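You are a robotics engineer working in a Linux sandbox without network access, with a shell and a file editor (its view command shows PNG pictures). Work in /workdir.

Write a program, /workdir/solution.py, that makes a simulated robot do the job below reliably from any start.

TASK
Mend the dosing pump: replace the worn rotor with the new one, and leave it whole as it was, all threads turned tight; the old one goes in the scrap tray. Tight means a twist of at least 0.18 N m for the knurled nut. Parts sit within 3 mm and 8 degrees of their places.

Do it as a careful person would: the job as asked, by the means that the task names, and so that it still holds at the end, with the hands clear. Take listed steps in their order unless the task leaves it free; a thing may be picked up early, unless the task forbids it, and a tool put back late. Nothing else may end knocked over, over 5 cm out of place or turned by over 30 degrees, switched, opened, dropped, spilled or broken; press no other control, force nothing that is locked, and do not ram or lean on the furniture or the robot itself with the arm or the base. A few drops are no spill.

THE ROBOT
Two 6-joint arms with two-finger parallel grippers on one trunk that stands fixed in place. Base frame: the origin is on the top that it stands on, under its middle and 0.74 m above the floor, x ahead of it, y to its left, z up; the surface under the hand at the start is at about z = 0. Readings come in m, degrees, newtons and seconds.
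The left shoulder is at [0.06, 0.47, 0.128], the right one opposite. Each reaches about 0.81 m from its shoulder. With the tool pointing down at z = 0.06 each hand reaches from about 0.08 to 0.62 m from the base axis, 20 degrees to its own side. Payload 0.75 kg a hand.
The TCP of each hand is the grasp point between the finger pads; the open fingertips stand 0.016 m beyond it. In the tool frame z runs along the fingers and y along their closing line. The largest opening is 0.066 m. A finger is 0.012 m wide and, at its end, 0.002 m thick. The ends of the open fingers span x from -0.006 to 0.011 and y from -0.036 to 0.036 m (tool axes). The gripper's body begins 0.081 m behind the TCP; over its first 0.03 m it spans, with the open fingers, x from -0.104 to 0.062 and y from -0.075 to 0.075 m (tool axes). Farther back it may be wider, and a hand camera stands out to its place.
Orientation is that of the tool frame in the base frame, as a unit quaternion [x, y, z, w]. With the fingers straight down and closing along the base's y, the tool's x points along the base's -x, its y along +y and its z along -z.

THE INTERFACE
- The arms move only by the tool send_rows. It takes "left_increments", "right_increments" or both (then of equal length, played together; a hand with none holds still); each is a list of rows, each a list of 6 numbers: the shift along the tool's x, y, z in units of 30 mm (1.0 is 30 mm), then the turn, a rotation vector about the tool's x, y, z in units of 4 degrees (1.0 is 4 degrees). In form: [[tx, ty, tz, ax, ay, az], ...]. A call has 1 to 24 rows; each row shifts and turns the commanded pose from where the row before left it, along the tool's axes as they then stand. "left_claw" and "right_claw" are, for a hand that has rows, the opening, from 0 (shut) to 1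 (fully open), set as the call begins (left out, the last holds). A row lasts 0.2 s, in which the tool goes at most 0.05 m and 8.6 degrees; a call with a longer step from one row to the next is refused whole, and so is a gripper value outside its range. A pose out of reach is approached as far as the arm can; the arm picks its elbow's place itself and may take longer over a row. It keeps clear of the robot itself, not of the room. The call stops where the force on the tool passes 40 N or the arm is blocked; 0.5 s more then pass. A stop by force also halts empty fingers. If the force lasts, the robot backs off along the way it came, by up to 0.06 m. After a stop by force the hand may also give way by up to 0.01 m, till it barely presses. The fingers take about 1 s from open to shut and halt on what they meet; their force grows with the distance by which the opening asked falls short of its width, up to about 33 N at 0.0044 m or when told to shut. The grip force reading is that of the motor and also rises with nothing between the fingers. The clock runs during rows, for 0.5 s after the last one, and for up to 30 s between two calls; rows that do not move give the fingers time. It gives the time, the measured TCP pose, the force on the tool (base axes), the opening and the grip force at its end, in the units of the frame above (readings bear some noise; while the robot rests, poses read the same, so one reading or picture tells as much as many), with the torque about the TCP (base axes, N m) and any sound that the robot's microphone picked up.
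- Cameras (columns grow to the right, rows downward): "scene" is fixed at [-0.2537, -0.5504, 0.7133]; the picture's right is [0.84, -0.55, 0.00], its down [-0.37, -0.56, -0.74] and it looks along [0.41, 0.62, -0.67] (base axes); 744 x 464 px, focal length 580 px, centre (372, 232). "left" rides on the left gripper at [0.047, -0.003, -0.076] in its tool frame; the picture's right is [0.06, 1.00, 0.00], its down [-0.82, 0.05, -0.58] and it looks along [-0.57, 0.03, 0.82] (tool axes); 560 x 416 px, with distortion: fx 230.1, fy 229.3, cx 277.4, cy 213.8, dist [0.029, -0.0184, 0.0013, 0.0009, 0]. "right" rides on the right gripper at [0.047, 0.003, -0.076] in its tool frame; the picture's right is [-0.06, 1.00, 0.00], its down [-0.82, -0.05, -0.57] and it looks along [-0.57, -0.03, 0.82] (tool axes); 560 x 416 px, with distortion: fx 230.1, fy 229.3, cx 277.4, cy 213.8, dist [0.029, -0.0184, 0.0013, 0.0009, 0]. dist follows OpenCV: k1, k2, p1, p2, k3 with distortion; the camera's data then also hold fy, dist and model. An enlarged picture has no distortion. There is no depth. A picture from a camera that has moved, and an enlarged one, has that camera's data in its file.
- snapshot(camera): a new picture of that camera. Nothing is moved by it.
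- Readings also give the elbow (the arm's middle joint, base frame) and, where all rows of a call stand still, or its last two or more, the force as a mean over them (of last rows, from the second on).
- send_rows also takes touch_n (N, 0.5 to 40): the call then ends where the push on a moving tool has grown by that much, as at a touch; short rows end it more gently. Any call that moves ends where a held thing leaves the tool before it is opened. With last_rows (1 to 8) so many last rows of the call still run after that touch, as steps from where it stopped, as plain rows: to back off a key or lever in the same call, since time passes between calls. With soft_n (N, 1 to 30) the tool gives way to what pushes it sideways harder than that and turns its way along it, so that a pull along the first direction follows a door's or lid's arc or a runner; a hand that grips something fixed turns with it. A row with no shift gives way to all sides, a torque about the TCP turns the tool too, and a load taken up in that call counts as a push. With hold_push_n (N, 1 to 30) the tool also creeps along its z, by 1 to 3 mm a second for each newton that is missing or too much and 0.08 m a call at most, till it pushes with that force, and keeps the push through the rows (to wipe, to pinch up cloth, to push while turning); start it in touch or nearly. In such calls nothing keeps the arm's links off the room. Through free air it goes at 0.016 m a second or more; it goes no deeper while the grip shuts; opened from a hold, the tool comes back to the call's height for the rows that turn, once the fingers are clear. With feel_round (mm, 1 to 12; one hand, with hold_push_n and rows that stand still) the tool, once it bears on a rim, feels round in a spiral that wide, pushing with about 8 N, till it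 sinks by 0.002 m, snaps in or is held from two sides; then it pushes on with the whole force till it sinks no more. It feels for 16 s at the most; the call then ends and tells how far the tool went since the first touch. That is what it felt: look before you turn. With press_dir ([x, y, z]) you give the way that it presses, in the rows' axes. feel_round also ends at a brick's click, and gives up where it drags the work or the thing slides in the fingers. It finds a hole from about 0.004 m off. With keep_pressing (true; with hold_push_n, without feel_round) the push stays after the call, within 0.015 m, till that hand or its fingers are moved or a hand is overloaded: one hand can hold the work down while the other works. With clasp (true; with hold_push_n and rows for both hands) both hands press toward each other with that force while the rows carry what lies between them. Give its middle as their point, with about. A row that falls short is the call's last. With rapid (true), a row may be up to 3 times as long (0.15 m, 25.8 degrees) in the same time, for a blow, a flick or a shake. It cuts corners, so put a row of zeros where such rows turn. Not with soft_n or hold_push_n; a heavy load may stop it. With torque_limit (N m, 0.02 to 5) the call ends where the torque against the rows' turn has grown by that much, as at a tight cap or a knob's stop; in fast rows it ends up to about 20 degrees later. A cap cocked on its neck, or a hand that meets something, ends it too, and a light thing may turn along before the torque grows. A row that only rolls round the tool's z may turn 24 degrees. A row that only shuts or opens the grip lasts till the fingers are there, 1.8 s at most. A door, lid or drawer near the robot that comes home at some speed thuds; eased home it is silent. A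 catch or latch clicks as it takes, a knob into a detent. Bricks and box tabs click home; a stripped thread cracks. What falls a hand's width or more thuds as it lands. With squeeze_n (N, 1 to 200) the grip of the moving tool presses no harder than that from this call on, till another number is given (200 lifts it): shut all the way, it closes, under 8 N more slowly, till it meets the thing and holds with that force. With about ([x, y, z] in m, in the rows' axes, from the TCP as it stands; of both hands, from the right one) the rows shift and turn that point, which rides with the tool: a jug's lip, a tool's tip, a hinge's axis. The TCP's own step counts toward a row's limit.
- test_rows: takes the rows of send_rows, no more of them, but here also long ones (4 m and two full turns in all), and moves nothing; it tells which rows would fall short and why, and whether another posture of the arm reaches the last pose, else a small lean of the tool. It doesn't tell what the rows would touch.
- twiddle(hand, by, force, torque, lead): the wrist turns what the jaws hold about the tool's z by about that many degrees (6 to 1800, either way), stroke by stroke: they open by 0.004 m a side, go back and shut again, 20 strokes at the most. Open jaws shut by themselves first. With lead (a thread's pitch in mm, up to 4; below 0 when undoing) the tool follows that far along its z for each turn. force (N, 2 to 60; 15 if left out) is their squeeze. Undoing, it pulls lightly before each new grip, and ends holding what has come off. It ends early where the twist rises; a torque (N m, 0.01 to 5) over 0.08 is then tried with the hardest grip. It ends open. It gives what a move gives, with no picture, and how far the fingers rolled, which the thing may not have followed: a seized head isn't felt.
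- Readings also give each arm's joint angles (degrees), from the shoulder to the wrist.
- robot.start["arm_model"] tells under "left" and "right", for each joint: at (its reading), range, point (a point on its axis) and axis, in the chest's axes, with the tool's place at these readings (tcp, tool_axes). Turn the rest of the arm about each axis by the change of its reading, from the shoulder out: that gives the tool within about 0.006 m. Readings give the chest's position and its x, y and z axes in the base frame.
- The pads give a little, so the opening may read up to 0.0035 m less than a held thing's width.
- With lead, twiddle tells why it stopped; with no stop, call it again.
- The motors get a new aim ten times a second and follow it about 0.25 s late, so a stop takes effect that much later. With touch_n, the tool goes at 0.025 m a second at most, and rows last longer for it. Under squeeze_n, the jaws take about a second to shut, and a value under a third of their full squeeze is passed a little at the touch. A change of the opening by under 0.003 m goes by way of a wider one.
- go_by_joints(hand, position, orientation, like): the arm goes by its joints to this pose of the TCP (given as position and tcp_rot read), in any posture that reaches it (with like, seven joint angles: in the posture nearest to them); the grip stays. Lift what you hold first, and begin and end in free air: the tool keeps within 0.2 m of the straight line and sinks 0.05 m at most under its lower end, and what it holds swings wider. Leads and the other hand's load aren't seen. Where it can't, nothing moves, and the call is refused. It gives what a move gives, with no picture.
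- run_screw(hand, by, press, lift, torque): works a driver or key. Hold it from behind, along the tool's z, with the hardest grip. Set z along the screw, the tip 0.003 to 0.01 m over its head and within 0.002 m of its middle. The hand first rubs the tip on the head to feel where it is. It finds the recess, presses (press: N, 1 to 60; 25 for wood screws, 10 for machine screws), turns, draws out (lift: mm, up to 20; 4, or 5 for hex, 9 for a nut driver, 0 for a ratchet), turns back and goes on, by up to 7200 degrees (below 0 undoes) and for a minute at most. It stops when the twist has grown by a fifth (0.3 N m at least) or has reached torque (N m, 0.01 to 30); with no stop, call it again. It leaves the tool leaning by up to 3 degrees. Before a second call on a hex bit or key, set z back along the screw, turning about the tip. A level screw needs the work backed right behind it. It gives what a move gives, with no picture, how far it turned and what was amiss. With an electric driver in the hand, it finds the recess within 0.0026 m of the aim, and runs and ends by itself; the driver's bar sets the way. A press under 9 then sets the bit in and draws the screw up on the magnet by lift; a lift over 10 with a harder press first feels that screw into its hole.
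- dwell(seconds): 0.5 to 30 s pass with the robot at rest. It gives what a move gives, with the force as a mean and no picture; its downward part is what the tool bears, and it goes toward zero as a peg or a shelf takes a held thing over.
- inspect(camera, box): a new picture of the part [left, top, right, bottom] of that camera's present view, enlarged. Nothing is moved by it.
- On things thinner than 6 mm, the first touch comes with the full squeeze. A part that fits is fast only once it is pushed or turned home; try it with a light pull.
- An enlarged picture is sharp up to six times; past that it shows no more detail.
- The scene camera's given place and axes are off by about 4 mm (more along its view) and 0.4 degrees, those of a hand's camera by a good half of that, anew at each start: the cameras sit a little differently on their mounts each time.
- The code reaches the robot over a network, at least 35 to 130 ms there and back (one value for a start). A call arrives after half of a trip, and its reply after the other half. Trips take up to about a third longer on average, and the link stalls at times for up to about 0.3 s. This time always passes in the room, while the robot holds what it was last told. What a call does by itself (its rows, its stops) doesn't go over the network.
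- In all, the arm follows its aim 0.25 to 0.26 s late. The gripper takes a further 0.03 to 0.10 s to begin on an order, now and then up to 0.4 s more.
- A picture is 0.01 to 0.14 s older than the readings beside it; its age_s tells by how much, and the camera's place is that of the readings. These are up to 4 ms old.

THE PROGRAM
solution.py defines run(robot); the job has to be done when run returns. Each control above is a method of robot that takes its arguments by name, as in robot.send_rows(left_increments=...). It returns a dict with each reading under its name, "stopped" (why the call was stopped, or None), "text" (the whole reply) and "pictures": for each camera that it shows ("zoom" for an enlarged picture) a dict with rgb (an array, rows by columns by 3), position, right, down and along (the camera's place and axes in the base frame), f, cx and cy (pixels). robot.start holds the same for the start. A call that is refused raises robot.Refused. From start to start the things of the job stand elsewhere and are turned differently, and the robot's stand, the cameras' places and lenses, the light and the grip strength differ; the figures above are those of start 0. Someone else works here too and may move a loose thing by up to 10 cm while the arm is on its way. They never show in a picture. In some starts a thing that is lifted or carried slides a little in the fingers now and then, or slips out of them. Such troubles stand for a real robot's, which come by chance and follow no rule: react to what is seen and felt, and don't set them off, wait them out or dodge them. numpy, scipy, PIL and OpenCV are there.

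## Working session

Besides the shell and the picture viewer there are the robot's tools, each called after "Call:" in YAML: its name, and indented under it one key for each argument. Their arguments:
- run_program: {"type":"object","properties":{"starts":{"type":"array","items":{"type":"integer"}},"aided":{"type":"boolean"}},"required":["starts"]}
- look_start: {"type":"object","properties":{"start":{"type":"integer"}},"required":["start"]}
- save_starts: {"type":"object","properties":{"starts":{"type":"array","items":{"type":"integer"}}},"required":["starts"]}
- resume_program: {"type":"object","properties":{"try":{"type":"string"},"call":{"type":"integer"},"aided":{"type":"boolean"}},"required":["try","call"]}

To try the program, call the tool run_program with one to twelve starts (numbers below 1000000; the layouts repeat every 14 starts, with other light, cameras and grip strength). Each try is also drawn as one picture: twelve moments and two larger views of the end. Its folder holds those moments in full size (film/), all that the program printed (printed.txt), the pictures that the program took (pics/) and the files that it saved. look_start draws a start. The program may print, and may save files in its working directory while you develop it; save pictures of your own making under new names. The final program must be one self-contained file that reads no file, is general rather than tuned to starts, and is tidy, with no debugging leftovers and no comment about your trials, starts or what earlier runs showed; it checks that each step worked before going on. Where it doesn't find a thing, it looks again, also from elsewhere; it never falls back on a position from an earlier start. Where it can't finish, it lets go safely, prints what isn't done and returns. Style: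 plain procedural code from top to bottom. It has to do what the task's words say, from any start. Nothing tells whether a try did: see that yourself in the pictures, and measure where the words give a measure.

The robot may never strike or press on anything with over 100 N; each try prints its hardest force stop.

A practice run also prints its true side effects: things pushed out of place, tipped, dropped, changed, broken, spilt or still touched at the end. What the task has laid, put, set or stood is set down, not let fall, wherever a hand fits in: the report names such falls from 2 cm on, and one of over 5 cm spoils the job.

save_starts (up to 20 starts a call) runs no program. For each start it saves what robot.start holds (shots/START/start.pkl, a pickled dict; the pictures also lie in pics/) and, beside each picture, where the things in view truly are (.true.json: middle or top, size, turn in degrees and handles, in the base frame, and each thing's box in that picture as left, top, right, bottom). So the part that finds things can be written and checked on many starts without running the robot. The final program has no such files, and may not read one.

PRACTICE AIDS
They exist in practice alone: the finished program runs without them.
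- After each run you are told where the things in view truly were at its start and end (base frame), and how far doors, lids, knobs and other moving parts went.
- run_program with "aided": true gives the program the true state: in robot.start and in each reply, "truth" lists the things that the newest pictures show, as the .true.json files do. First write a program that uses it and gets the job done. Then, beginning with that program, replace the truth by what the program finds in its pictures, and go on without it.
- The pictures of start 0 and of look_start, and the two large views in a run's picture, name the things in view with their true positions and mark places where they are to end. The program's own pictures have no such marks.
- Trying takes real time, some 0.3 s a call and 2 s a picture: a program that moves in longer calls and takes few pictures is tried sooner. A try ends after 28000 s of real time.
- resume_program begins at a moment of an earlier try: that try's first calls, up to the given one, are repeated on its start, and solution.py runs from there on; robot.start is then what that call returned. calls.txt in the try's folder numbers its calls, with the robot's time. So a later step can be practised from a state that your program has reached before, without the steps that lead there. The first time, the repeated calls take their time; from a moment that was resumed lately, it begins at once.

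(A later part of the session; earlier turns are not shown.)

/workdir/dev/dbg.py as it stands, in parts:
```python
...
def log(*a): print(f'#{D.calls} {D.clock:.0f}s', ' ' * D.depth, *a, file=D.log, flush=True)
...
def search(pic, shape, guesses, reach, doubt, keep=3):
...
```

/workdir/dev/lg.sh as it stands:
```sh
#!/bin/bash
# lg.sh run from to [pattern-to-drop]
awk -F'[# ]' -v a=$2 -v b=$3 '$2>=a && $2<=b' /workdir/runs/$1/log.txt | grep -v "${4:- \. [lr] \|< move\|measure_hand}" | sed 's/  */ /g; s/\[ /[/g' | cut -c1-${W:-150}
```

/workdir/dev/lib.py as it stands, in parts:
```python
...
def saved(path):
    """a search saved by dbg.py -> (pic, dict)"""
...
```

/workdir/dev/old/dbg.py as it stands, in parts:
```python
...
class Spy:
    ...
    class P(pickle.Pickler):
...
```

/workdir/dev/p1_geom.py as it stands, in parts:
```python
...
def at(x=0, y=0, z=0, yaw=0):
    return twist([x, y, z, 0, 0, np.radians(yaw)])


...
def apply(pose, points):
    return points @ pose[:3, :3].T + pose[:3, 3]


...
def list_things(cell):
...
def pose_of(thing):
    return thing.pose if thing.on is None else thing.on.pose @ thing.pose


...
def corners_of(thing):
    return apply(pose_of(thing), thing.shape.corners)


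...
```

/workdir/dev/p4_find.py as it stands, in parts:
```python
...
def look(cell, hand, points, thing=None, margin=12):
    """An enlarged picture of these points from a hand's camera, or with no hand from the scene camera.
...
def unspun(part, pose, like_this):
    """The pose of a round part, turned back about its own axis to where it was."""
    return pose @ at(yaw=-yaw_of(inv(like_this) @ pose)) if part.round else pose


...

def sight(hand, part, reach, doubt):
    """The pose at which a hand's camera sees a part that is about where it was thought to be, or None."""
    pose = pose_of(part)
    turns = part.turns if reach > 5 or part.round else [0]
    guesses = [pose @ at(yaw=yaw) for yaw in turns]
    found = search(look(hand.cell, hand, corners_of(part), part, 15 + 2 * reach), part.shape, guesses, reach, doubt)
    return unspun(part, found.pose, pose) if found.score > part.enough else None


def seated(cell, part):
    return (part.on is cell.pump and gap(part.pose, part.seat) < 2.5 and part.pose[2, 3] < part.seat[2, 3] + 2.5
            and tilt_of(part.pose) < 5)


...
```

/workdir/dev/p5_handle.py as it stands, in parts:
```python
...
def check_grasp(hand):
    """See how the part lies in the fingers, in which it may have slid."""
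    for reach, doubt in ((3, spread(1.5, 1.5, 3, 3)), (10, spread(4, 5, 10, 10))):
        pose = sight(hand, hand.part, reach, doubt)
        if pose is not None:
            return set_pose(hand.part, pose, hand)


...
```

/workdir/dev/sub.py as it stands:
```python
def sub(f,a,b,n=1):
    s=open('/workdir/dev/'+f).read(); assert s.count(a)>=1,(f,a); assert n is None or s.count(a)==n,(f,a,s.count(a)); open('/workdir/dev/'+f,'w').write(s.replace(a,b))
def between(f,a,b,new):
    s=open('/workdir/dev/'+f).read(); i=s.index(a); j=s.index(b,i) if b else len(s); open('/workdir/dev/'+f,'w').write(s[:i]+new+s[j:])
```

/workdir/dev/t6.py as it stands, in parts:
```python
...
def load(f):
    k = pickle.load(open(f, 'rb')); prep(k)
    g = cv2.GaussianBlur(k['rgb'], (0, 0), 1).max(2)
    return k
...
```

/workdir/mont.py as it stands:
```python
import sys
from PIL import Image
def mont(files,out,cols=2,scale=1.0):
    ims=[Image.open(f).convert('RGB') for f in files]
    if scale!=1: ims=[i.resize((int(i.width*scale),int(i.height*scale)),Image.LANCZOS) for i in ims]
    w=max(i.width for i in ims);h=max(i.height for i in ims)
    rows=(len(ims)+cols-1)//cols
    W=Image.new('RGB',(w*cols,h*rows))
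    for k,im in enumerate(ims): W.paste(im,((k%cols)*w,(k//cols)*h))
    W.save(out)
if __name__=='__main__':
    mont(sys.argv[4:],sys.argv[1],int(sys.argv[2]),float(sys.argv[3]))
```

```bash
cd /workdir; W=170 dev/lg.sh 034_start163 211 262 'XXX' | grep -v "< move\|measure_hand\|see pump\|settle\| \. l 1 pos" | cut -c1-165 | head -60; python3 - <<'E'
import pickle,glob
last=None
for f in sorted(glob.glob('/workdir/runs/034_start163/o/*.pkl')):
    d=pickle.load(open(f,'rb'))
    if 165<d['call']<265:
        v=[(t['centre'],t['yaw'],t['tilt']) for t in d['truth'] or [] if t['name']=='knurled nut' and 'centre' in t and t['centre'][2]>.05]
        if v!=last: print(d['call'],v); last=v
E
```

```text
#211 634s . l 5 {'squeeze_n': 200, 'left_claw': 0.55} pos [125.9 49. 118.2] q [81.5 15.7 0. 90.4 -0.8 74.1 45.4] F [-0.4 1.7 -1.1] Mz -0.01 o 35.4 
#212 636s . l 7 pos [126.1 48.8 158.2] q [81.5 14.2 0. 84.8 -0.9 81.5 45.4] F [-0.1 -2.4 -7.3] Mz 0.03 o 35.4 
#212 636s > unscrew nut
#212 636s > go_to_nut nut -1
#212 636s > calibrate left
#213 638s . l 5 {'squeeze_n': 200, 'left_claw': 0.61} pos [127.2 48.8 158. ] q [81.3 14.1 0. 84.8 -0.9 81.4 45.3] F [1.3 -10.5 3.1] Mz 0.04 o 40.1 
#213 638s > travel left [139.7 54.2 161.0 y140.8 t0.0]
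#214 645s . l 24 pos [137.3 49. 159. ] q [80.4 14.1 0. 84.8 -1.8 80.9 -86.6] F [2. -9.7 3.1] Mz 0.00 o 40.1 
#215 647s . l 10 pos [139.6 48.8 159.3] q [80.3 14. 0. 84.8 -2.1 80.7 -141.5] F [2. -5.9 1.1] Mz 0.01 o 40.1 
#217 652s . l 3 pos [141.8 36.4 139.8] q [80.2 16.9 0. 84.3 -2.1 78.1 -141.5] F [-2.1 10. -1.4] Mz 0.08 o 40.1 
#218 654s . l 5 pos [143.3 35.8 116.6] q [80.1 17.8 0. 87.6 -2.2 73.4 -141.5] F [0.3 -3.5 4.2] Mz 0.01 o 40.1 
#218 654s < go_to_nut (left 140 -140)
#223 666s . l 18 {'squeeze_n': 10, 'left_claw': 0.0} pos [140.9 38.8 121.1] q [80.1 17.3 0. 87.4 -1.6 74.7 138.1] F [0.4 1.8 -0.2] Mz -0.22 o 25.3 
#223 666s < stroke 280 deg z 93.78 twist -0.22 wrist -138
#224 670s . l 16 {'squeeze_n': 200, 'left_claw': 0.55} pos [140.2 38.7 121.3] q [80.1 17.3 0. 87.4 -1.4 74.7 -137.7] F [1.1 -4. 0.5] Mz 0.03 o 36.0 
#227 679s . l 18 {'squeeze_n': 10, 'left_claw': 0.0} pos [125.1 36.8 119.4] q [82. 17.6 0. 87.3 -1.1 75. 43.5] F [-0.5 -2.6 4.9] Mz 0.10 o 6.0 ['stopped in row 16 (l
#227 679s STOP left ['stopped in row 16 (left hand): the held thing left the tool; the commanded pose is now the measured one']
#227 679s TROUBLE the fingers lost hold of a nut @ set_aside unscrew stroke
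#228 679s TRUTH MOVED dosing pump [0.135, -0.005, 0.05] -96.0 -> [0.136, -0.016, 0.05] -96.0
#228 679s TRUTH [('dosing pump', [0.136, -0.016, 0.05], -96.0, 0), ('new rotor', [0.067, 0.208, 0.02], 94.0, 0), ('pump cover', [0.135, -0.014, 0.094], -96.0, 0), ('
#228 679s > get_clear
#229 681s . l 5 {'squeeze_n': 200, 'left_claw': 0.55} pos [125.9 37.3 119.4] q [81.9 17.6 0. 87.3 -1.2 75. 42.8] F [0.3 2.5 0.3] Mz 0.05 o 36.0 
#230 683s . l 7 pos [126.3 37.1 157.2] q [81.9 15.9 0. 82.4 -1.3 81.2 42.8] F [0.2 -2.1 -6.5] Mz -0.02 o 36.0 
#230 683s > unscrew nut
#230 683s > go_to_nut nut -1
#230 683s > calibrate left
#231 685s . l 5 {'squeeze_n': 200, 'left_claw': 0.61} pos [126.6 37.6 157.6] q [81.9 15.9 0. 82.4 -1.4 81.4 42.8] F [0.1 -5.6 0.5] Mz 0.02 o 40.1 
#231 685s > travel left [138.9 50.9 161.8 y140.7 t0.0]
#232 691s . l 24 pos [138.5 36.9 162.1] q [80.5 15.8 0. 81.5 -1.8 81.7 -87.4] F [-1.6 7.9 -4.3] Mz 0.00 o 40.1 
#233 694s . l 10 pos [142.9 36.6 157.1] q [80.1 16.5 0. 81.5 -2. 81.5 -141.4] F [-0.7 3.1 0. ] Mz 0.02 o 40.1 
#236 700s . l 3 pos [140.9 24.1 141.1] q [80.6 18.8 0. 81.1 -2. 78.8 -140.8] F [-0.7 2.7 3.2] Mz 0.02 o 40.1 
#239 704s . l 5 pos [142.1 26.9 119.6] q [80.4 19.1 0. 84.9 -2. 74.6 -141.2] F [-0.2 -1.4 6.4] Mz 0.02 o 40.1 
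#239 704s < go_to_nut (left 140 -140)
#243 714s . l 18 {'squeeze_n': 10, 'left_claw': 0.0} pos [141.4 27.1 122.7] q [80.6 19.5 0. 83.7 -2.3 76.3 138.3] F [0.2 2. 2. ] Mz -0.18 o 25.1 
#243 714s < stroke 279 deg z 94.00 twist -0.18 wrist -138
#244 718s . l 16 {'squeeze_n': 200, 'left_claw': 0.55} pos [141.8 26.8 124.3] q [80.5 19.5 0. 83.4 -2.3 76.6 -138.2] F [-0.8 9. -3.6] Mz 0.00 o 36.0 
#249 730s . l 18 {'squeeze_n': 10, 'left_claw': 0.0} pos [139. 26.1 122.1] q [80.7 19.7 0. 83.6 -1.9 76.2 138.7] F [-1. 3.5 1. ] Mz -0.17 o 24.9 
#249 730s < stroke 277 deg z 94.00 twist -0.17 wrist -139
#250 732s . l 10 {'squeeze_n': 200, 'left_claw': 0.55} pos [138.9 26.4 122.3] q [80.7 19.6 0. 83.6 -1.9 76.4 1.7] F [0. -0.1 -2.1] Mz 0.03 o 36.0 
#253 736s see nut 0.74/1.00 [136.3 47.5 94.7 y-94.6 t0.6] moved [0.1 -0.5 0.7] [0.3 0.5 -2. ] off[-1.8 18.4 0.4] 14
#253 736s > bring nut ([176.7 157.6 0.0 y-93.6 t0.0] [206.7 147.6 0.0 y-93.6 t0.0] [236.7 147.6 0.0 y-93.6 t0.0] [226.7 177.6 0.0 y-93.6 t0.0])
#253 736s > take nut None
#253 736s > calibrate left
#254 744s . l 5 {'squeeze_n': 200, 'left_claw': 0.61} pos [137.8 25.9 122. ] q [80.9 19.3 0. 84.2 -2. 75.5 1.6] F [-1.2 7.2 -2.2] Mz 0.03 o 39.9 
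#254 744s > travel left [136.7 47.6 177.0 y-93.6 t0.0]
#256 747s . l 3 pos [138. 24.8 174.6] q [80.9 18. 0. 75.9 -2. 85.2 -15. ] F [-1. -1.8 -6.5] Mz 0.03 o 39.9 
#258 753s . l 6 pos [139.5 24.5 144.2] q [80.7 18.7 0. 80.7 -1.9 79.5 -14.9] F [0.8 -1.3 5.6] Mz 0.03 o 39.9 
#261 759s . l 4 pos [137.2 25.5 119.5] q [81.1 19.7 0. 84. -2.1 75.6 -14.2] F [1.5 -1.5 5.2] Mz 0.04 o 39.9 
168 [([0.139, 0.054, 0.11], -37.0, 0)]
175 [([0.14, 0.054, 0.11], -119.0, 0)]
199 [([0.14, 0.054, 0.11], -115.0, 0)]
216 [([0.142, 0.041, 0.11], -114.0, 0)]
225 [([0.14, 0.041, 0.11], -112.0, 0)]
235 [([0.141, 0.03, 0.11], -113.0, 0)]
245 [([0.14, 0.028, 0.11], -111.0, 0)]
251 [([0.138, 0.029, 0.11], -109.0, 0)]
```

```bash
cd /workdir; cat > dev/x23.py <<'E'
import glob,re,numpy as np
np.set_printoptions(precision=1,suppress=True,linewidth=200)
tot=0
for run in sorted(glob.glob('/workdir/runs/0*_start*')):
    if not re.search(r'/(026|033|034)_',run): continue
    cur=None; prev=None; out=[]; ctx=''
    for l in open(run+'/log.txt'):
        if '> take' in l: cur=l.split('> take')[1].replace('None','').strip(); prev=None; tot+=1; k=0
        if '> insert' in l: ctx='ins'; k=0
        if '> put_down' in l: ctx='put'; k=0
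        if 'check_grasp grasp' in l:
            v=np.array(l[l.index('[')+1:l.index(']')].split(),float); k+=1
            if prev is not None and (k==1) and (np.linalg.norm((v-prev)[:3])>1.6 or np.linalg.norm((v-prev)[3:5])>3.0): out.append(f"{l.split()[0]} {cur} {ctx} {v-prev}")
            if prev is None and (np.linalg.norm(v[:3])>3 or np.linalg.norm(v[3:5])>3): out.append(f"{l.split()[0]} {cur} first {v}")
            prev=v
    if out: print(run[-12:],' | '.join(out))
print(tot)
E
python3 dev/x23.py | sed 's/  */ /g' | cut -c1-330
```

```text
/026_start11 #278 new rotor ins [ 1.6 -0.6 2.6 -0.4 -0.8 0.6]
/026_start14 #205 cover first [ 0.9 0.5 3.1 2.2 -4.5 -0. ] | #210 cover put [-1.4 -0.6 0.6 -3.5 3.2 0. ] | #232 worn rotor first [-0.7 -0.1 -3.1 -0. -1. 0.7] | #239 worn rotor put [ 1.7 -0.4 0.5 -0.5 -1.5 0.5]
/026_start15 #105 nut first [-0.9 -0. -2.9 -0.9 -1.3 -0.2] | #181 nut first [ 0.5 -0. -3.1 0.1 -0.8 -0.2] | #309 new rotor first [-0.4 -0.2 -3.2 -0.7 -0.5 -0.6] | #350 cover first [ 1.6 0.3 2.5 1.8 -3.5 0.1] | #356 cover ins [-1.2 -0.2 -0.2 -2. 3.1 0. ]
s/026_start2 #112 nut first [ 0.5 0.1 -3.3 0.1 -0.9 -0.1] | #289 new rotor ins [ 1.4 0.4 -1.3 0.7 -2.3 -0.6] | #324 cover ins [ 1.2 -0.5 0.8 -1.5 -4.2 -0.1]
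/026_start23 #349 nut first [-1.4 0.1 -3. 3. -0.7 -0.2]
/026_start24 #232 nut first [-1. -0. 2. 0.2 12.9 -0.1] | #248 nut first [-1. -0. 2. 0.2 12.9 -0.1] | #261 nut first [-1. -0. 2. 0.2 12.9 -0.1] | #271 nut first [-1. -0. 2. 0.2 12.9 -0.1] | #281 nut first [-1. -0. 2. 0.2 12.9 -0.1] | #294 nut first [-1. -0. 2. 0.2 12.9 -0.1] | #310 nut first [-1. -0. 2. 0.2 12.9 -0.1] | #320 nut 
s/026_start4 #278 new rotor ins [ 1.6 0. -1.4 -0.1 -2.8 -0.2] | #317 cover ins [-1.1 -0.5 1.3 -0.3 2.6 0. ]
s/026_start5 #297 cover first [ 0.9 -0.3 -0.9 -1.4 -3.1 -0.1]
033_start141 #112 nut first [-0.7 0. -3.7 0.7 -1.4 0.1] | #256 cover first [ 0.7 0.1 -1.5 1. -3. -0.1] | #282 cover first [-1.4 0.4 -0.3 1.6 3.8 0.1] | #297 cover first [-1.1 0.7 -0.5 2.6 2.5 0.1]
033_start143 #205 nut first [ 0.4 -0.1 0.7 -0.1 3.4 -0.2] | #218 nut first [ 0.3 -0.1 0.8 0. 4.1 -0.2] | #230 nut first [ 0.3 -0. 0.8 0. 4.1 -0.2] | #286 cover first [ 1.9 -0.3 -1.7 -1.9 -8.1 3.9] | #301 cover first [ 2.8 0.2 -1.7 0.5 -12.2 4.8] | #317 cover first [ 2.8 0.1 -2.1 0. -12.2 5.3] | #333 cover first [ 5.6 0.3 -0.5 -0
033_start144 #234 worn rotor put [-0.6 -0.7 3.4 -1.5 2.2 0.9] | #268 new rotor ins [ 1.7 -0.2 -1.5 -0.2 -2.6 0. ] | #332 nut first [-1.2 -0.1 -3.3 -0.7 -0.8 0.2]
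033_start145 #188 nut first [-1.5 -0. -3.5 -0.3 -0.5 -0.1] | #277 new rotor ins [ 1.4 -0.2 -1.3 0. -2.3 0.3]
033_start146 #485 nut first [-2.5 -0.1 1.8 0.1 -0.2 0.8]
033_start147 #91 nut first [ 0.7 -0. -3. 0. -0.4 0. ] | #262 new rotor first [ 0.3 0.1 -3.9 -0. -0.8 -0.5] | #343 nut ins [ 0.1 -0. 2.3 -0.7 0. 0. ]
033_start148 #84 nut first [-0.1 -0. -3.3 -0.1 -1.1 -0. ]
033_start149 #174 nut first [-0.9 0. -3. 0.4 0.8 0.4] | #323 nut first [-0.2 -0.1 -3.3 -0.1 -0.2 -0.1]
033_start150 #217 cover first [-0.4 0.2 3.1 0.2 0.4 -0.1] | #235 cover first [-0.5 -0.3 4.2 -1. -0.3 -0.3] | #248 cover first [ 0.1 -0.2 3.9 -1.2 -3.1 -0.4] | #261 cover first [ 1.6 -0.6 2.2 -3.4 -11.7 -1.3] | #275 cover first [ 1.6 -0.5 2.1 -3.2 -11.9 -1.3] | #288 cover first [ 2.1 -0.4 1.7 -1.9 -14.6 -1.7] | #302 cover first [
033_start151 #264 cover first [-0. 0.4 -1.2 2.1 -3.8 0.6] | #277 cover first [ 1.9 0.1 -2. 0.2 -11.8 1.7] | #292 cover first [ 2.1 -0. -2.1 -0.5 -12.6 1.6] | #305 cover first [ 2.2 0. -1.7 -0.3 -12.8 1.7] | #319 cover first [ 2. 0.1 -2.2 0.1 -12. 1.7]
033_start152 #82 nut first [ 1.3 -0. -3.3 -0.6 -0.8 0.1] | #314 cover ins [ 1.3 -0.4 0.7 -1.4 -4.2 -0.3]
033_start153 #298 new rotor ins [ 1. -0.6 1.6 -0.2 -0.3 0.5] | #479 nut ins [-0.1 -0.1 8.3 -0.2 0.7 0. ]
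034_start154 #106 nut first [ 0.2 0. -3.6 0. -0.7 -0.5] | #193 nut first [-0.6 0. -3.3 0. -0.1 -0.3] | #219 cover first [-1.8 -0. 4.6 -0.6 3.2 0.3]
034_start155 #341 cover first [ 3.3 0.1 -0.9 0.6 -4.6 -0.7]
034_start157 #84 nut first [ 2.3 0.1 2. 0.7 0.4 -0.1] | #192 cover put [ 0.1 -0.2 4.7 -1.1 -0.2 -0.1]
034_start159 #169 nut first [-0.5 0.1 -3.1 0.3 -0.7 -0.1]
034_start161 #312 cover first [ 0.9 -0.2 5.2 -0.3 2.5 0.9]
034_start162 #180 nut first [-0.3 0.1 -3. -0. -0.4 0.1]
034_start163 #266 nut first [-0.6 -0.1 -3.4 -0.1 -0. 0.1] | #426 nut first [ 0.9 -0.1 -3.6 -0.9 0.4 -0.4]
034_start164 #194 nut first [ 0.6 0.2 -3.7 1.3 -0.7 -0. ] | #279 worn rotor first [ 1.8 0.9 -2.5 0.2 -2.2 -0. ] | #302 worn rotor first [-1.6 0.3 7.9 0.7 -3.9 -0.1]
034_start165 #368 nut first [-1.2 -0.2 -2.9 -1.3 0. 0. ]
034_start167 #91 nut first [-1.2 -0. -3.2 0.6 -1. 0.1] | #172 nut first [-1.2 -0. -3.1 0. -0.9 0.1] | #261 new rotor ins [ 1.8 -0.5 -1.5 -0.9 -2.8 -0.7]
333
```

```bash
cd /workdir; W=170 dev/lg.sh 034_start164 276 310 'XXX' | grep -v "measure_hand\|see pump\|settle" | grep -v "< move" | cut -c1-150 | head -50; grep check_grasp runs/034_start164/log.txt runs/033_start153/log.txt runs/034_start157/log.txt runs/034_start161/log.txt | sed 's/  */ /g; s/runs.03//; s/.log.txt//; s/< check_grasp grasp//' | awk '{printf "%s %s%s", $1, $(NF-3), (NR%8?" | ":"\n")}'
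```

```text
#276 751s . l 5 {'squeeze_n': 200, 'left_claw': 0.0} pos [174.2 50.8 99.7] q [77.1 21.3 0. 85.7 -5.3 78. -24.1] F [0.6 -4.8 0.4] Mz 0.01 o 10.8 
#277 754s . l 9 pos [174.7 52.8 125.2] q [77. 19.7 0. 83.2 -5.2 82.1 -24.2] F [0.4 -1.4 -7.4] Mz -0.02 o 10.8 
#278 755s . l 5 {'squeeze_n': 200, 'left_claw': 0.0} pos [174.6 52.8 125.8] q [77. 19.6 0. 83.2 -5.2 82.2 -24.2] F [-1.4 3.8 -4.2] Mz -0.01 o 10.8 
#279 755s see worn rotor 0.49/0.68 [162.4 39.8 93.1 y-101.9 t2.3] moved [-1. 0.3 1.1] [-0. -2.2 -0.1] off[5.6 3.4 11.7] -1
#279 755s < check_grasp grasp [1.8 0.9 -2.5 0.2 -2.2 -0. ]
#279 755s < bring (left [67.1 279.3 4.0 y-82.9 t0.0])
#279 755s > travel left [66.4 277.5 107.4 y-82.9 t2.2]
#280 758s . l 2 pos [174.5 52.3 152.5] q [77. 18.7 0. 79.4 -5. 86.8 -24.2] F [0.1 -1.5 -6.9] Mz -0.02 o 10.8 
#281 762s . l 12 pos [88.9 289.4 158.5] q [86.8 -28.9 0. 131. -5.5 83.3 4.8] F [1. -7.7 1.4] Mz -0.06 o 10.8 
#282 763s . l 4 pos [86.8 292.1 112.7] q [87.5 -24.8 0. 137.4 -5.7 75.1 5.6] F [-0.1 -0.5 5.1] Mz 0.04 o 10.8 
#283 763s see scrap tray 0.93/0.73 [69.1 274.0 -2.3 y96.9 t0.0] moved [-5.4 -1.3 -2.3] [-0. -0. -0.2] off[5.1 0. -2.8] -0
#283 763s > put_down left [67.1 279.3 4.0 y-82.9 t0.0]
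#283 763s > travel left [66.4 277.5 65.4 y-82.9 t2.2]
#284 765s . l 2 pos [86.7 290.6 71.1] q [86.8 -20. 0. 142.6 -5.2 64.8 4.7] F [-1. -2.3 4.9] Mz -0.11 o 10.8 
#286 765s see worn rotor 0.44/0.68 [66.6 279.8 33.0 y-83.0 t0.8] moved [0.3 -0. -0. ] [-0.1 -0.9 -0.1] off[5.6 3. 9.6] -1
#286 765s < check_grasp grasp [2.1 0.9 -2.4 0.3 -3.1 0.1]
#287 768s . l 3 pos [87.2 290.3 53.1] q [86.4 -16.8 0. 144.2 -5.3 60.7 4.9] F [-0.1 -1.5 5.7] Mz 0.09 o 10.8 
#288 769s . l 20 {'touch_n': 8} pos [87.6 290.9 49.8] q [86.4 -16.3 0. 144.6 -5.3 59.9 4.8] F [-1.2 -0.8 1.2] Mz 0.07 o 10.8 ["stopped in row 4 (left 
#289 770s . l 16 {'touch_n': 8} pos [87.6 291. 49.7] q [86.3 -16.3 0. 144.6 -5.2 60. 4.5] F [-0.3 2.6 1.3] Mz 0.08 o 10.8 ["stopped in row 2 (left han
#290 772s . l 16 {'touch_n': 8} pos [87.7 291.1 49.7] q [86.3 -16.2 0. 144.5 -5.3 60. 4.6] F [0.3 1.3 -0.8] Mz 0.00 o 10.8 ["stopped in row 2 (left ha
#291 773s . l 16 {'touch_n': 8} pos [87.5 291.5 49.7] q [86.3 -16.2 0. 144.5 -5.3 60.2 4.6] F [0.1 2.7 2.1] Mz 0.08 o 10.8 ["stopped in row 2 (left ha
#292 774s . l 16 {'touch_n': 8} pos [87.6 291.7 49.8] q [86.3 -16.2 0. 144.5 -5.3 60.3 4.6] F [-0.2 0.7 -2.1] Mz 0.00 o 10.8 ["stopped in row 2 (left 
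#293 776s . l 6 pos [88.3 295. 80.4] q [86.3 -20.7 0. 141.3 -5.2 68.5 4.2] F [0.3 -0.5 -7.8] Mz -0.04 o 10.8 
#293 776s TROUBLE the worn rotor met something as it was set down @ scrap put_down
#294 776s TRUTH [('dosing pump', [0.157, 0.037, 0.05], 79.0, 0), ('new rotor', [0.038, -0.274, 0.02], 145.0, 0), ('pump cover', [0.259, 0.238, 0.01], 
#294 776s > get_clear
#295 780s . l 15 pos [91. 295.7 166.9] q [85.8 -27.6 0. 128.8 -5.2 88.1 3.7] F [0.5 -0.3 -7.4] Mz -0.01 o 10.8 
#295 780s > bring worn rotor ([67.1 279.3 4.0 y97.1 t0.0] [67.1 279.3 4.0 y-172.9 t0.0] [67.1 279.3 4.0 y-82.9 t0.0] [67.1 279.3 4.0 y7.1 t0.0])
#295 780s > take worn rotor None
#295 780s < bring (left [67.1 279.3 4.0 y-82.9 t0.0])
#295 780s > travel left [66.5 277.2 107.4 y-82.8 t3.1]
#296 781s . l 3 pos [89.8 288.8 112.9] q [86.5 -22.8 0. 136.1 -5.5 76. 5. ] F [0. -0.1 4.9] Mz 0.08 o 10.8 
#297 781s see scrap tray 0.94/0.73 [69.6 273.9 -1.9 y97.0 t0.0] moved [-5.7 -1.8 -1.9] [-0. -0. -0.2] off[5.6 -0.1 -2.4] -0
#297 781s > put_down left [67.1 279.3 4.0 y-82.9 t0.0]
#297 781s > travel left [66.5 277.2 65.4 y-82.8 t3.1]
#298 782s . l 2 pos [86.6 290.4 65.7] q [87.1 -17.9 0. 142.3 -5.5 64.7 5.1] F [0.3 -1. 5.1] Mz -0.06 o 10.8 
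#299 783s . l 1 pos [85.8 289.9 68.8] q [87. -19.1 0. 142.4 -5.2 64.8 4.8] F [0.2 -3.9 -5.8] Mz -0.05 o 10.8 
#301 783s see worn rotor 0.37/0.67 [65.4 278.4 30.5 y-83.0 t2.0] moved [1.1 -0.3 -0.1] [-0.5 -1.7 0.2] off[5.5 2.9 7.1] -1
#302 783s see worn rotor 0.61/0.63 [65.3 275.9 20.0 y-83.0 t1.1] moved [3.6 -0.8 -10.6] [-0.4 -0.8 0.2] off[5.4 0.1 -3.3] -1
#302 783s < check_grasp grasp [-1.6 0.3 7.9 0.7 -3.9 -0.1]
#303 787s . l 1 pos [87. 294.1 62.4] q [86.9 -17.6 0. 142.9 -5.5 64.6 5.2] F [0.3 -1.4 5.8] Mz 0.10 o 10.8 
#304 788s . l 1 pos [87.2 293.6 63.9] q [87.1 -18.1 0. 143. -5.9 64.5 5.1] F [-0.5 -2.9 -4.8] Mz -0.03 o 10.8 
#305 791s . l 19 {'touch_n': 8} pos [87. 291.5 50.7] q [87.3 -15.3 0. 143.7 -6. 61.5 5.6] F [0. 3. 0.2] Mz 0.02 o 10.8 ["stopped in row 14 (left hand)
#306 793s . l 6 {'touch_n': 8} pos [87.1 291.4 50.6] q [87.3 -15.3 0. 143.8 -6. 61.4 5.6] F [-0.9 -0.3 0.2] Mz 0.02 o 10.8 ["stopped in row 3 (left ha
#307 794s . l 5 {'squeeze_n': 200, 'left_claw': 0.39} pos [87.1 291.4 50.6] q [87.3 -15.3 0. 143.8 -6. 61.4 5.6] F [0. -0.6 -1. ] Mz -0.02 o 25.8 
#308 796s . l 7 pos [88.9 293.8 90.7] q [86.9 -21.5 0. 139.8 -5.9 71.1 4.7] F [-0.1 -0.4 -7.9] Mz -0.03 o 25.8 
#309 796s see worn rotor 0.72/1.00 [66.7 278.9 0.4 y-83.0 t0.0] moved [0. -0.6 -1.2] [0. 0. -0.1] off[4.7 -0.1 -4. ] -1
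#309 796s STEP 5 mount new rotor real 2424
#309 796s > mount new rotor 80
#309 796s > bring new rotor ([161.9 36.9 66.0 y78.0 t0.0])
4_start164:#100 -1.5 | 4_start164:#104 -1.3 | 4_start164:#194 1.3 | 4_start164:#198 1.3 | 4_start164:#249 0.3 | 4_start164:#253 0.3 | 4_start164:#279 0.2 | 4_start164:#286 -2.4
4_start164:#302 7.9 | 4_start164:#327 -1.7 | 4_start164:#333 -2.2 | 4_start164:#341 -2.4 | 4_start164:#365 -1.3 | 4_start164:#371 -1.1 | 4_start164:#377 -1.1 | 4_start164:#398 1.1
4_start164:#404 1. | 4_start164:#408 0.9 | 4_start164:#494 0.7 | 4_start164:#501 0.6 | 4_start164:#512 0.5 | 3_start153:#87 2.5 | 3_start153:#91 2.6 | 3_start153:#163 -1.9
3_start153:#167 -1.7 | 3_start153:#188 0.2 | 3_start153:#192 0.1 | 3_start153:#220 -1.9 | 3_start153:#227 -1.7 | 3_start153:#291 0. | 3_start153:#298 -0.7 | 3_start153:#307 -0.5
3_start153:#334 -1.2 | 3_start153:#340 -0.5 | 3_start153:#345 -1.1 | 3_start153:#368 -0.5 | 3_start153:#374 -0.5 | 3_start153:#383 -0.5 | 3_start153:#471 0.1 | 3_start153:#479 -0.1
3_start153:#484 -0.1 | 4_start157:#84 2. | 4_start157:#88 2. | 4_start157:#163 0.3 | 4_start157:#167 0.3 | 4_start157:#187 -1.3 | 4_start157:#192 3.4 | 4_start157:#214 -1.3
4_start157:#221 -1.4 | 4_start157:#247 -0.9 | 4_start161:#79 0.9 | 4_start161:#83 0.8 | 4_start161:#168 0.1 | 4_start161:#172 0.1 | 4_start161:#196 1.1 | 4_start161:#200 0.4
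4_start161:#224 -0.8 | 4_start161:#232 -0.9 | 4_start161:#280 -1.1 | 4_start161:#286 -1.3 | 4_start161:#293 -1.5 | 4_start161:#312 5.2 | 4_start161:#318 -0.1 | 4_start161:#324 6.3
4_start161:#347 1.8 | 4_start161:#353 1.8 | 4_start161:#361 1.8 | 4_start161:#454 1.1 | 4_start161:#460 1. | 4_start161:#465 1. | 
```

```bash
cd /workdir; cat > dev/x24.py <<'E'
import glob,re,numpy as np,collections
np.set_printoptions(precision=1,suppress=True,linewidth=200)
S=collections.defaultdict(list)
for run in sorted(glob.glob('/workdir/runs/0*_start*')):
    if not re.search(r'/(026|033|034)_',run) or run.endswith('026_start24'): continue
    L=open(run+'/log.txt').read().split('\n')
    for i,l in enumerate(L):
        if 'check_grasp grasp' in l:
            m=re.search(r'see (.*?) (\d\.\d\d)/(\d\.\d\d).*off\[(.*?)\]',L[i-1])
            if not m: continue
            o=np.array(m[4].split(),float); S[m[1]].append((float(m[2]),o[2]))
            if abs(o[2])>5 or float(m[2])<.5: print(run[-12:],l.split()[0],m[1],m[2],m[3],o,l[l.index('['):])
for k,v in S.items():
    v=np.array(v); print(k,len(v),'score pct',np.percentile(v[:,0],[1,5,25,50,95]).round(2).tolist(),'dz',np.percentile(v[:,1],[1,50,99]))
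E
python3 dev/x24.py | sed 's/  */ /g'; ls runs/034_start164/o | grep -E "^0(27[0-9]|302).*jpg"; ls runs/034_start164/pics | head -3
```

```text
/026_start14 #239 worn rotor 0.47 0.67 [4.9 0.7 6.1] [ 1. -0.5 -2.6 -0.5 -2.5 1.2]
034_start159 #191 cover 0.49 0.81 [ 1.3 -0.4 -0.8] [-0.8 -0.1 -0.4 -0.2 0.1 -0.1]
034_start164 #279 worn rotor 0.49 0.68 [ 5.6 3.4 11.7] [ 1.8 0.9 -2.5 0.2 -2.2 -0. ]
034_start164 #286 worn rotor 0.44 0.68 [5.6 3. 9.6] [ 2.1 0.9 -2.4 0.3 -3.1 0.1]
nut 309 score pct [0.63, 0.65, 0.7, 0.73, 0.81] dz [-1.3 0.6 3.1]
cover 177 score pct [0.54, 0.58, 0.63, 0.68, 0.8] dz [-3.1 -0.3 2.9]
worn rotor 64 score pct [0.46, 0.56, 0.64, 0.66, 0.71] dz [-3.5 0.4 10.4]
new rotor 87 score pct [0.56, 0.59, 0.63, 0.67, 0.82] dz [-2.2 0.6 3.2]
0275_067.jpg
0279_068.jpg
0302_073.jpg
000_left.json
000_left.png
000_right.json
```

```bash
cd /workdir; ls runs/034_start164/o | grep jpg | sed -n 62,68p; python3 mont.py m.png 3 0.62 runs/034_start164/o/0275_067.jpg runs/034_start164/o/0279_068.jpg runs/034_start164/o/0302_073.jpg; python3 - <<'E'
import cv2,glob
f=sorted(glob.glob('/workdir/runs/034_start164/o/0[23]*.jpg'))
print([x[-12:] for x in f if 262<int(x[-12:-8])<350])
E
```

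```text
0249_062.jpg
0253_063.jpg
0259_064.jpg
0263_065.jpg
0269_066.jpg
0275_067.jpg
0279_068.jpg
['0263_065.jpg', '0269_066.jpg', '0275_067.jpg', '0279_068.jpg', '0283_069.jpg', '0286_070.jpg', '0297_071.jpg', '0301_072.jpg', '0302_073.jpg', '0309_074.jpg', '0317_075.jpg', '0320_076.jpg', '0323_077.jpg', '0327_078.jpg', '0330_079.jpg', '0332_080.jpg', '0333_081.jpg', '0341_082.jpg', '0344_083.jpg', '0345_084.jpg']
```

View /workdir/m.png

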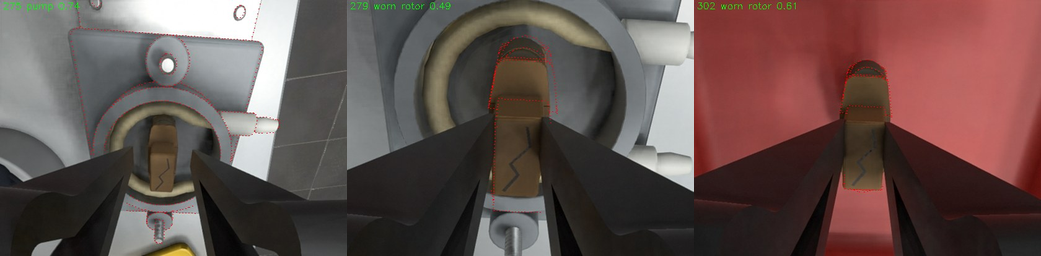

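```bash
cd /workdir/dev; cat x17.py | head -30; ls ../runs/034_start164/pics | sed -n 5,12p; ls ../runs/034_start164/pics | wc -l; du -sh ../runs; df -h /workdir | tail -1
```

```text
exec(open('lib.py').read())
import os
cell=Record(); list_things(cell); nut=cell.nuts[0]; nut.on=None
def look(cell,hand,*a): return PIC
seen=set(); ims=[]
for f in sorted(glob.glob('/workdir/runs/026_start11/o/*.pkl'))+sorted(glob.glob('/workdir/runs/025_start8/o/*.pkl')):
    d=pickle.load(open(f,'rb')); lo=332 if '026' in f else 342
    if d['call']<lo or d['name']!='nut' or (f[:28],d['n']) in seen or d['pose'][2,3]>450: continue
    tr=[t for t in d['truth'] if t['name']=='knurled nut' and t.get('tilt',0)>20]
    if not tr: continue
    c=np.array(tr[0]['centre'])*1000
    if norm(d['guesses'][0][:2,3]-c[:2])>40: continue
    seen.add((f[:28],d['n'])); PIC,_=saved(f); nut.lost=True; t=time.time()
    tint=tint_map(PIC,nut); pl=likely_places(PIC,tint,nut,np.r_[c[:2],2],40)
    if not pl: print(f[-22:],'no place'); continue
    r=fit_near(cell,Record(measured_at=1),nut,pl[0],12)
    print(f[-22:],f'{time.time()-t:.0f}s cam z {PIC.pose[2,3]:.0f} place off {pl[0][:2,3]-c[:2]} score {r.score:.2f}/{r.share:.2f} tilt {tilt_of(r.pose):.0f} heading {np.degrees(np.arctan2(r.pose[1,2],r.pose[0,2])):.0f} off',apply(r.pose,np.array([0,0,15.75]))-c,has_tint(PIC,tint,nut,r.pose),flush=True)
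    im=PIC.rgb.astype(np.uint8).copy()
    for u in pixels(PIC,outline(PIC,nut.shape,r.pose,4)[0]).round().astype(int): im[u[1],u[0]]=(255,0,0); im[u[1],u[0]+1]=(255,0,0)
    u=pixels(PIC,c).astype(int).clip(110,PIC.size-110); ims.append(im[u[1]-110:u[1]+110,u[0]-110:u[0]+110,::-1])
ims=ims[:5]+ims[-5:]
cv2.imwrite('/workdir/m.png',np.vstack([np.hstack(ims[:5]),np.hstack(ims[5:])]))
000_scene.json
000_scene.png
004_zoom.json
004_zoom.png
005_zoom.json
005_zoom.png
006_zoom.json
006_zoom.png
312
3.8G	../runs
/dev/vda        252G  5.3G   76G   7% /
```

```bash
cd /workdir/dev; export OMP_NUM_THREADS=1; sed -n '/def saved/,$p' lib.py; python3 - <<'E'
from sub import *
sub('p4_find.py','''def sight(hand, part, reach, doubt):
    """The pose at which a hand's camera sees a part that is about where it was thought to be, or None."""
    pose = pose_of(part)
    turns = part.turns if reach > 5 or part.round else [0]
    guesses = [pose @ at(yaw=yaw) for yaw in turns]
''','''def sight(hand, part, reach, doubt, sinks=(0,)):
    """The pose at which a hand's camera sees a part that is about where it was thought to be, or None."""
    pose = pose_of(part)
    turns = part.turns if reach > 5 or part.round else [0]
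    guesses = [at(z=-sink) @ pose @ at(yaw=yaw) for sink in sinks for yaw in turns]
''')
sub('p5_handle.py','pose = sight(hand, hand.part, reach, doubt)','pose = sight(hand, hand.part, reach, doubt, (0, -3, 3, 6, 9, 12))')
E
cat > x25.py <<'E'
exec(open('lib.py').read())
import sys,re,random
cell=Record(); list_things(cell); P={t.name:t for t in cell.parts}
TRUE={'cover':'pump cover','nut':'knurled nut'}
jobs=[]
for run in sorted(glob.glob('/workdir/runs/0*_start*')):
    if not re.search(r'/(026|033|034)_',run) or run.endswith('026_start24'): continue
    L=open(run+'/log.txt').read().split('\n')
    for i,l in enumerate(L):
        if 'check_grasp grasp' in l:
            c=int(l.split()[0][1:]); j=i-1
            while 'see ' in L[j-1] and 'see pump' not in L[j-1] and int(L[j-1].split()[0][1:])==c-1: j-=1
            c=int(L[j].split()[0][1:]); f=glob.glob(f'{run}/o/{c:04d}_*.pkl')
            if f: jobs.append(sorted(f)[0])
special=[j for j in jobs if re.search(r'164/o/0(279|286|301)|026_start14/o/0239|153/o/047[89]|161/o/0312|157/o/0192|154/o/0219|144/o/0234',j)]
random.seed(1); random.shuffle(jobs); jobs=(special+jobs[:150])[int(sys.argv[1])::2]
for f in jobs:
    pic,d=saved(f); part=P.get(d['name'])
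    if part is None or d['reach']!=3: continue
    pose=d['guesses'][0]; turns=part.turns if part.round else [0]; t=time.time()
    pose=pose@at(yaw=-turns[0])
    r=search(pic,part.shape,[at(z=-s)@pose@at(yaw=y) for s in (0,-3,3,6,9,12) for y in turns],3,d['doubt'])
    o=d['found']; mid=np.array([0,0,part.shape.corners[:,2].max()/2])
    tr=min((np.array(x['centre'])*1000 for x in d['truth'] if x['name']==TRUE.get(part.name,part.name) and 'centre' in x),key=lambda c:norm(c-apply(r.pose,mid)),default=np.zeros(3))
    print(f[14:],part.name[:5],f"{time.time()-t:.1f}s old {o['score']:.2f} {(apply(o['pose'],mid)-tr)[2]:.1f} new {r.score:.2f} {(apply(r.pose,mid)-tr)[2]:.1f} diff {norm(apply(r.pose,mid)-apply(o['pose'],mid)):.1f}",flush=True)
E
(timeout 560 python3 x25.py 0 > o1.txt 2>&1 &); timeout 560 python3 x25.py 1 > o2.txt 2>&1; sleep 20; cat o1.txt o2.txt | wc -l; head -5 o1.txt; head -5 o2.txt; echo; cat o1.txt o2.txt | awk '$NF>1.0'
```

```text
def saved(path):
    """a search saved by dbg.py -> (pic, dict)"""
    import os
    from PIL import Image
    d=pickle.load(open(path,'rb')); run=os.path.dirname(os.path.dirname(os.path.abspath(path)))
    fs=sorted((f for f in glob.glob(run+'/pics/*.png') if not os.path.basename(f).startswith('000')),key=lambda f:int(os.path.basename(f).split('_')[0]))
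    rgb=np.array(Image.open(fs[d['n']-1]).convert('RGB'))
    pic=prepared(dict(rgb=rgb,f=d['f'],cx=d['centre'][0]+.5,cy=d['centre'][1]+.5),d['pose']); pic.hiders=d['hiders']
    return pic,d
159
026_start14/o/0239_066.pkl worn  0.8s old 0.47 6.1 new 0.70 1.0 diff 5.3
033_start153/o/0478_125.pkl nut 1.3s old 0.29 8.7 new 0.66 0.9 diff 9.6
034_start157/o/0192_054.pkl cover 0.4s old 0.85 3.0 new 0.84 2.1 diff 1.0
034_start164/o/0279_068.pkl worn  0.7s old 0.49 11.7 new 0.68 -0.4 diff 12.7
034_start164/o/0301_072.pkl worn  0.9s old 0.37 7.1 new 0.56 -3.3 diff 10.8
033_start144/o/0234_065.pkl worn  1.1s old 0.64 -0.8 new 0.64 -0.8 diff 0.0
034_start154/o/0219_070.pkl cover 0.7s old 0.66 -1.0 new 0.70 0.2 diff 1.3
034_start161/o/0312_086.pkl cover 0.9s old 0.70 -1.9 new 0.74 -3.4 diff 1.5
034_start164/o/0286_070.pkl worn  0.7s old 0.44 9.6 new 0.63 -2.0 diff 12.0
034_start156/o/0095_030.pkl nut 1.3s old 0.68 0.2 new 0.68 0.2 diff 0.0

026_start14/o/0239_066.pkl worn  0.8s old 0.47 6.1 new 0.70 1.0 diff 5.3
033_start153/o/0478_125.pkl nut 1.3s old 0.29 8.7 new 0.66 0.9 diff 9.6
034_start164/o/0279_068.pkl worn  0.7s old 0.49 11.7 new 0.68 -0.4 diff 12.7
034_start164/o/0301_072.pkl worn  0.9s old 0.37 7.1 new 0.56 -3.3 diff 10.8
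034_start154/o/0295_087.pkl new r 0.8s old 0.76 0.2 new 0.61 2.4 diff 2.3
034_start164/o/0301_072.pkl worn  1.0s old 0.37 7.1 new 0.56 -3.3 diff 10.8
034_start164/o/0341_082.pkl new r 0.7s old 0.77 0.5 new 0.62 2.8 diff 2.4
026_start8/o/0270_072.pkl new r 0.7s old 0.66 1.1 new 0.68 -0.5 diff 1.7
034_start165/o/0308_077.pkl new r 0.7s old 0.76 0.7 new 0.64 2.1 diff 1.7
034_start161/o/0293_079.pkl new r 0.6s old 0.81 0.6 new 0.63 3.1 diff 2.6
033_start152/o/0273_069.pkl new r 0.7s old 0.57 -2.0 new 0.61 -0.5 diff 1.7
033_start147/o/0238_064.pkl worn  0.8s old 0.61 0.5 new 0.61 1.8 diff 1.4
034_start154/o/0219_070.pkl cover 0.7s old 0.66 -1.0 new 0.70 0.2 diff 1.3
034_start161/o/0312_086.pkl cover 0.9s old 0.70 -1.9 new 0.74 -3.4 diff 1.5
034_start164/o/0286_070.pkl worn  0.7s old 0.44 9.6 new 0.63 -2.0 diff 12.0
034_start165/o/0210_056.pkl cover 1.1s old 0.73 -1.6 new 0.69 -3.6 diff 2.1
026_start5/o/0208_060.pkl cover 0.6s old 0.69 -0.3 new 0.69 -2.8 diff 2.5
026_start11/o/0306_079.pkl cover 0.7s old 0.72 -0.7 new 0.69 -3.1 diff 2.4
033_start152/o/0314_079.pkl cover 0.6s old 0.60 1.1 new 0.61 1.8 diff 1.4
026_start23/o/0329_084.pkl cover 1.0s old 0.68 -1.9 new 0.68 -3.3 diff 1.4
026_start14/o/0239_066.pkl worn  0.7s old 0.47 6.1 new 0.70 1.0 diff 5.3
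```

```bash
cd /workdir/dev; export OMP_NUM_THREADS=1; python3 - <<'E'
from sub import *
between('p4_find.py','def sight(','def seated','''def sight(hand, part, reach, doubt, sinks=(0,)):
    """The pose at which a hand's camera sees a part that is about where it was thought to be, or lower by one of `sinks`; or None."""
    pose, pic = pose_of(part), look(hand.cell, hand, corners_of(part), part, 15 + 2 * reach)
    turns = part.turns if reach > 5 or part.round else [0]
    finds = [(search(pic, part.shape, [at(z=-sink) @ pose @ at(yaw=yaw) for yaw in turns], reach, doubt), sink) for sink in sinks]
    found = max(finds, key=lambda t: t[0].score - abs(t[1]) / 150)[0]
    return unspun(part, found.pose, pose) if found.score > part.enough else None


''')
sub('x25.py',"r=search(pic,part.shape,[at(z=-s)@pose@at(yaw=y) for s in (0,-3,3,6,9,12) for y in turns],3,d['doubt'])",
 "r=max([(search(pic,part.shape,[at(z=-s)@pose@at(yaw=y) for y in turns],3,d['doubt']),s) for s in (0,-3,3,6,9,12)],key=lambda t:t[0].score-abs(t[1])/150)[0]")
sub('x25.py',"jobs[:150]","[j for j in jobs[:170] if j not in special]")
E
(timeout 560 python3 x25.py 0 > o1.txt 2>&1 &); timeout 560 python3 x25.py 1 > o2.txt 2>&1; sleep 15; cat o1.txt o2.txt | wc -l;  cat o1.txt o2.txt | awk '$NF>1.0'
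```

```text
176
026_start14/o/0239_066.pkl worn  6.4s old 0.47 6.1 new 0.70 1.0 diff 5.3
033_start153/o/0478_125.pkl nut 5.8s old 0.29 8.7 new 0.66 0.9 diff 9.6
034_start164/o/0279_068.pkl worn  3.3s old 0.49 11.7 new 0.64 -1.4 diff 13.7
034_start164/o/0301_072.pkl worn  3.3s old 0.37 7.1 new 0.53 -2.7 diff 10.2
034_start154/o/0295_087.pkl new r 2.0s old 0.76 0.2 new 0.80 -2.8 diff 3.7
033_start144/o/0278_075.pkl new r 3.9s old 0.66 1.8 new 0.82 -1.4 diff 3.9
033_start148/o/0305_082.pkl cover 4.6s old 0.58 -0.0 new 0.62 1.0 diff 1.1
034_start163/o/0367_088.pkl new r 2.7s old 0.62 1.5 new 0.79 -5.1 diff 7.9
033_start146/o/0299_081.pkl new r 2.6s old 0.75 -0.2 new 0.84 -3.7 diff 4.2
034_start167/o/0268_074.pkl new r 4.1s old 0.73 1.5 new 0.85 -1.8 diff 4.0
034_start161/o/0312_086.pkl cover 3.8s old 0.70 -1.9 new 0.74 -3.4 diff 1.5
034_start164/o/0286_070.pkl worn  3.7s old 0.44 9.6 new 0.63 -2.0 diff 12.0
033_start149/o/0286_080.pkl cover 4.8s old 0.65 1.3 new 0.74 -1.8 diff 3.2
034_start164/o/0341_082.pkl new r 3.4s old 0.77 0.5 new 0.89 -3.0 diff 4.2
033_start144/o/0261_071.pkl new r 7.7s old 0.59 0.9 new 0.65 -0.9 diff 2.1
033_start152/o/0325_080.pkl cover 6.9s old 0.64 -1.7 new 0.74 -0.6 diff 1.1
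034_start165/o/0308_077.pkl new r 2.8s old 0.76 0.7 new 0.78 -2.5 diff 3.7
033_start144/o/0304_085.pkl cover 4.5s old 0.71 1.2 new 0.77 -0.3 diff 1.5
034_start161/o/0293_079.pkl new r 2.2s old 0.81 0.6 new 0.86 -2.8 diff 4.1
033_start152/o/0273_069.pkl new r 3.8s old 0.57 -2.0 new 0.61 -0.5 diff 1.7
033_start149/o/0197_056.pkl cover 3.9s old 0.69 0.2 new 0.72 -1.2 diff 1.4
033_start149/o/0299_084.pkl cover 4.9s old 0.66 -1.6 new 0.73 0.1 diff 1.8
```

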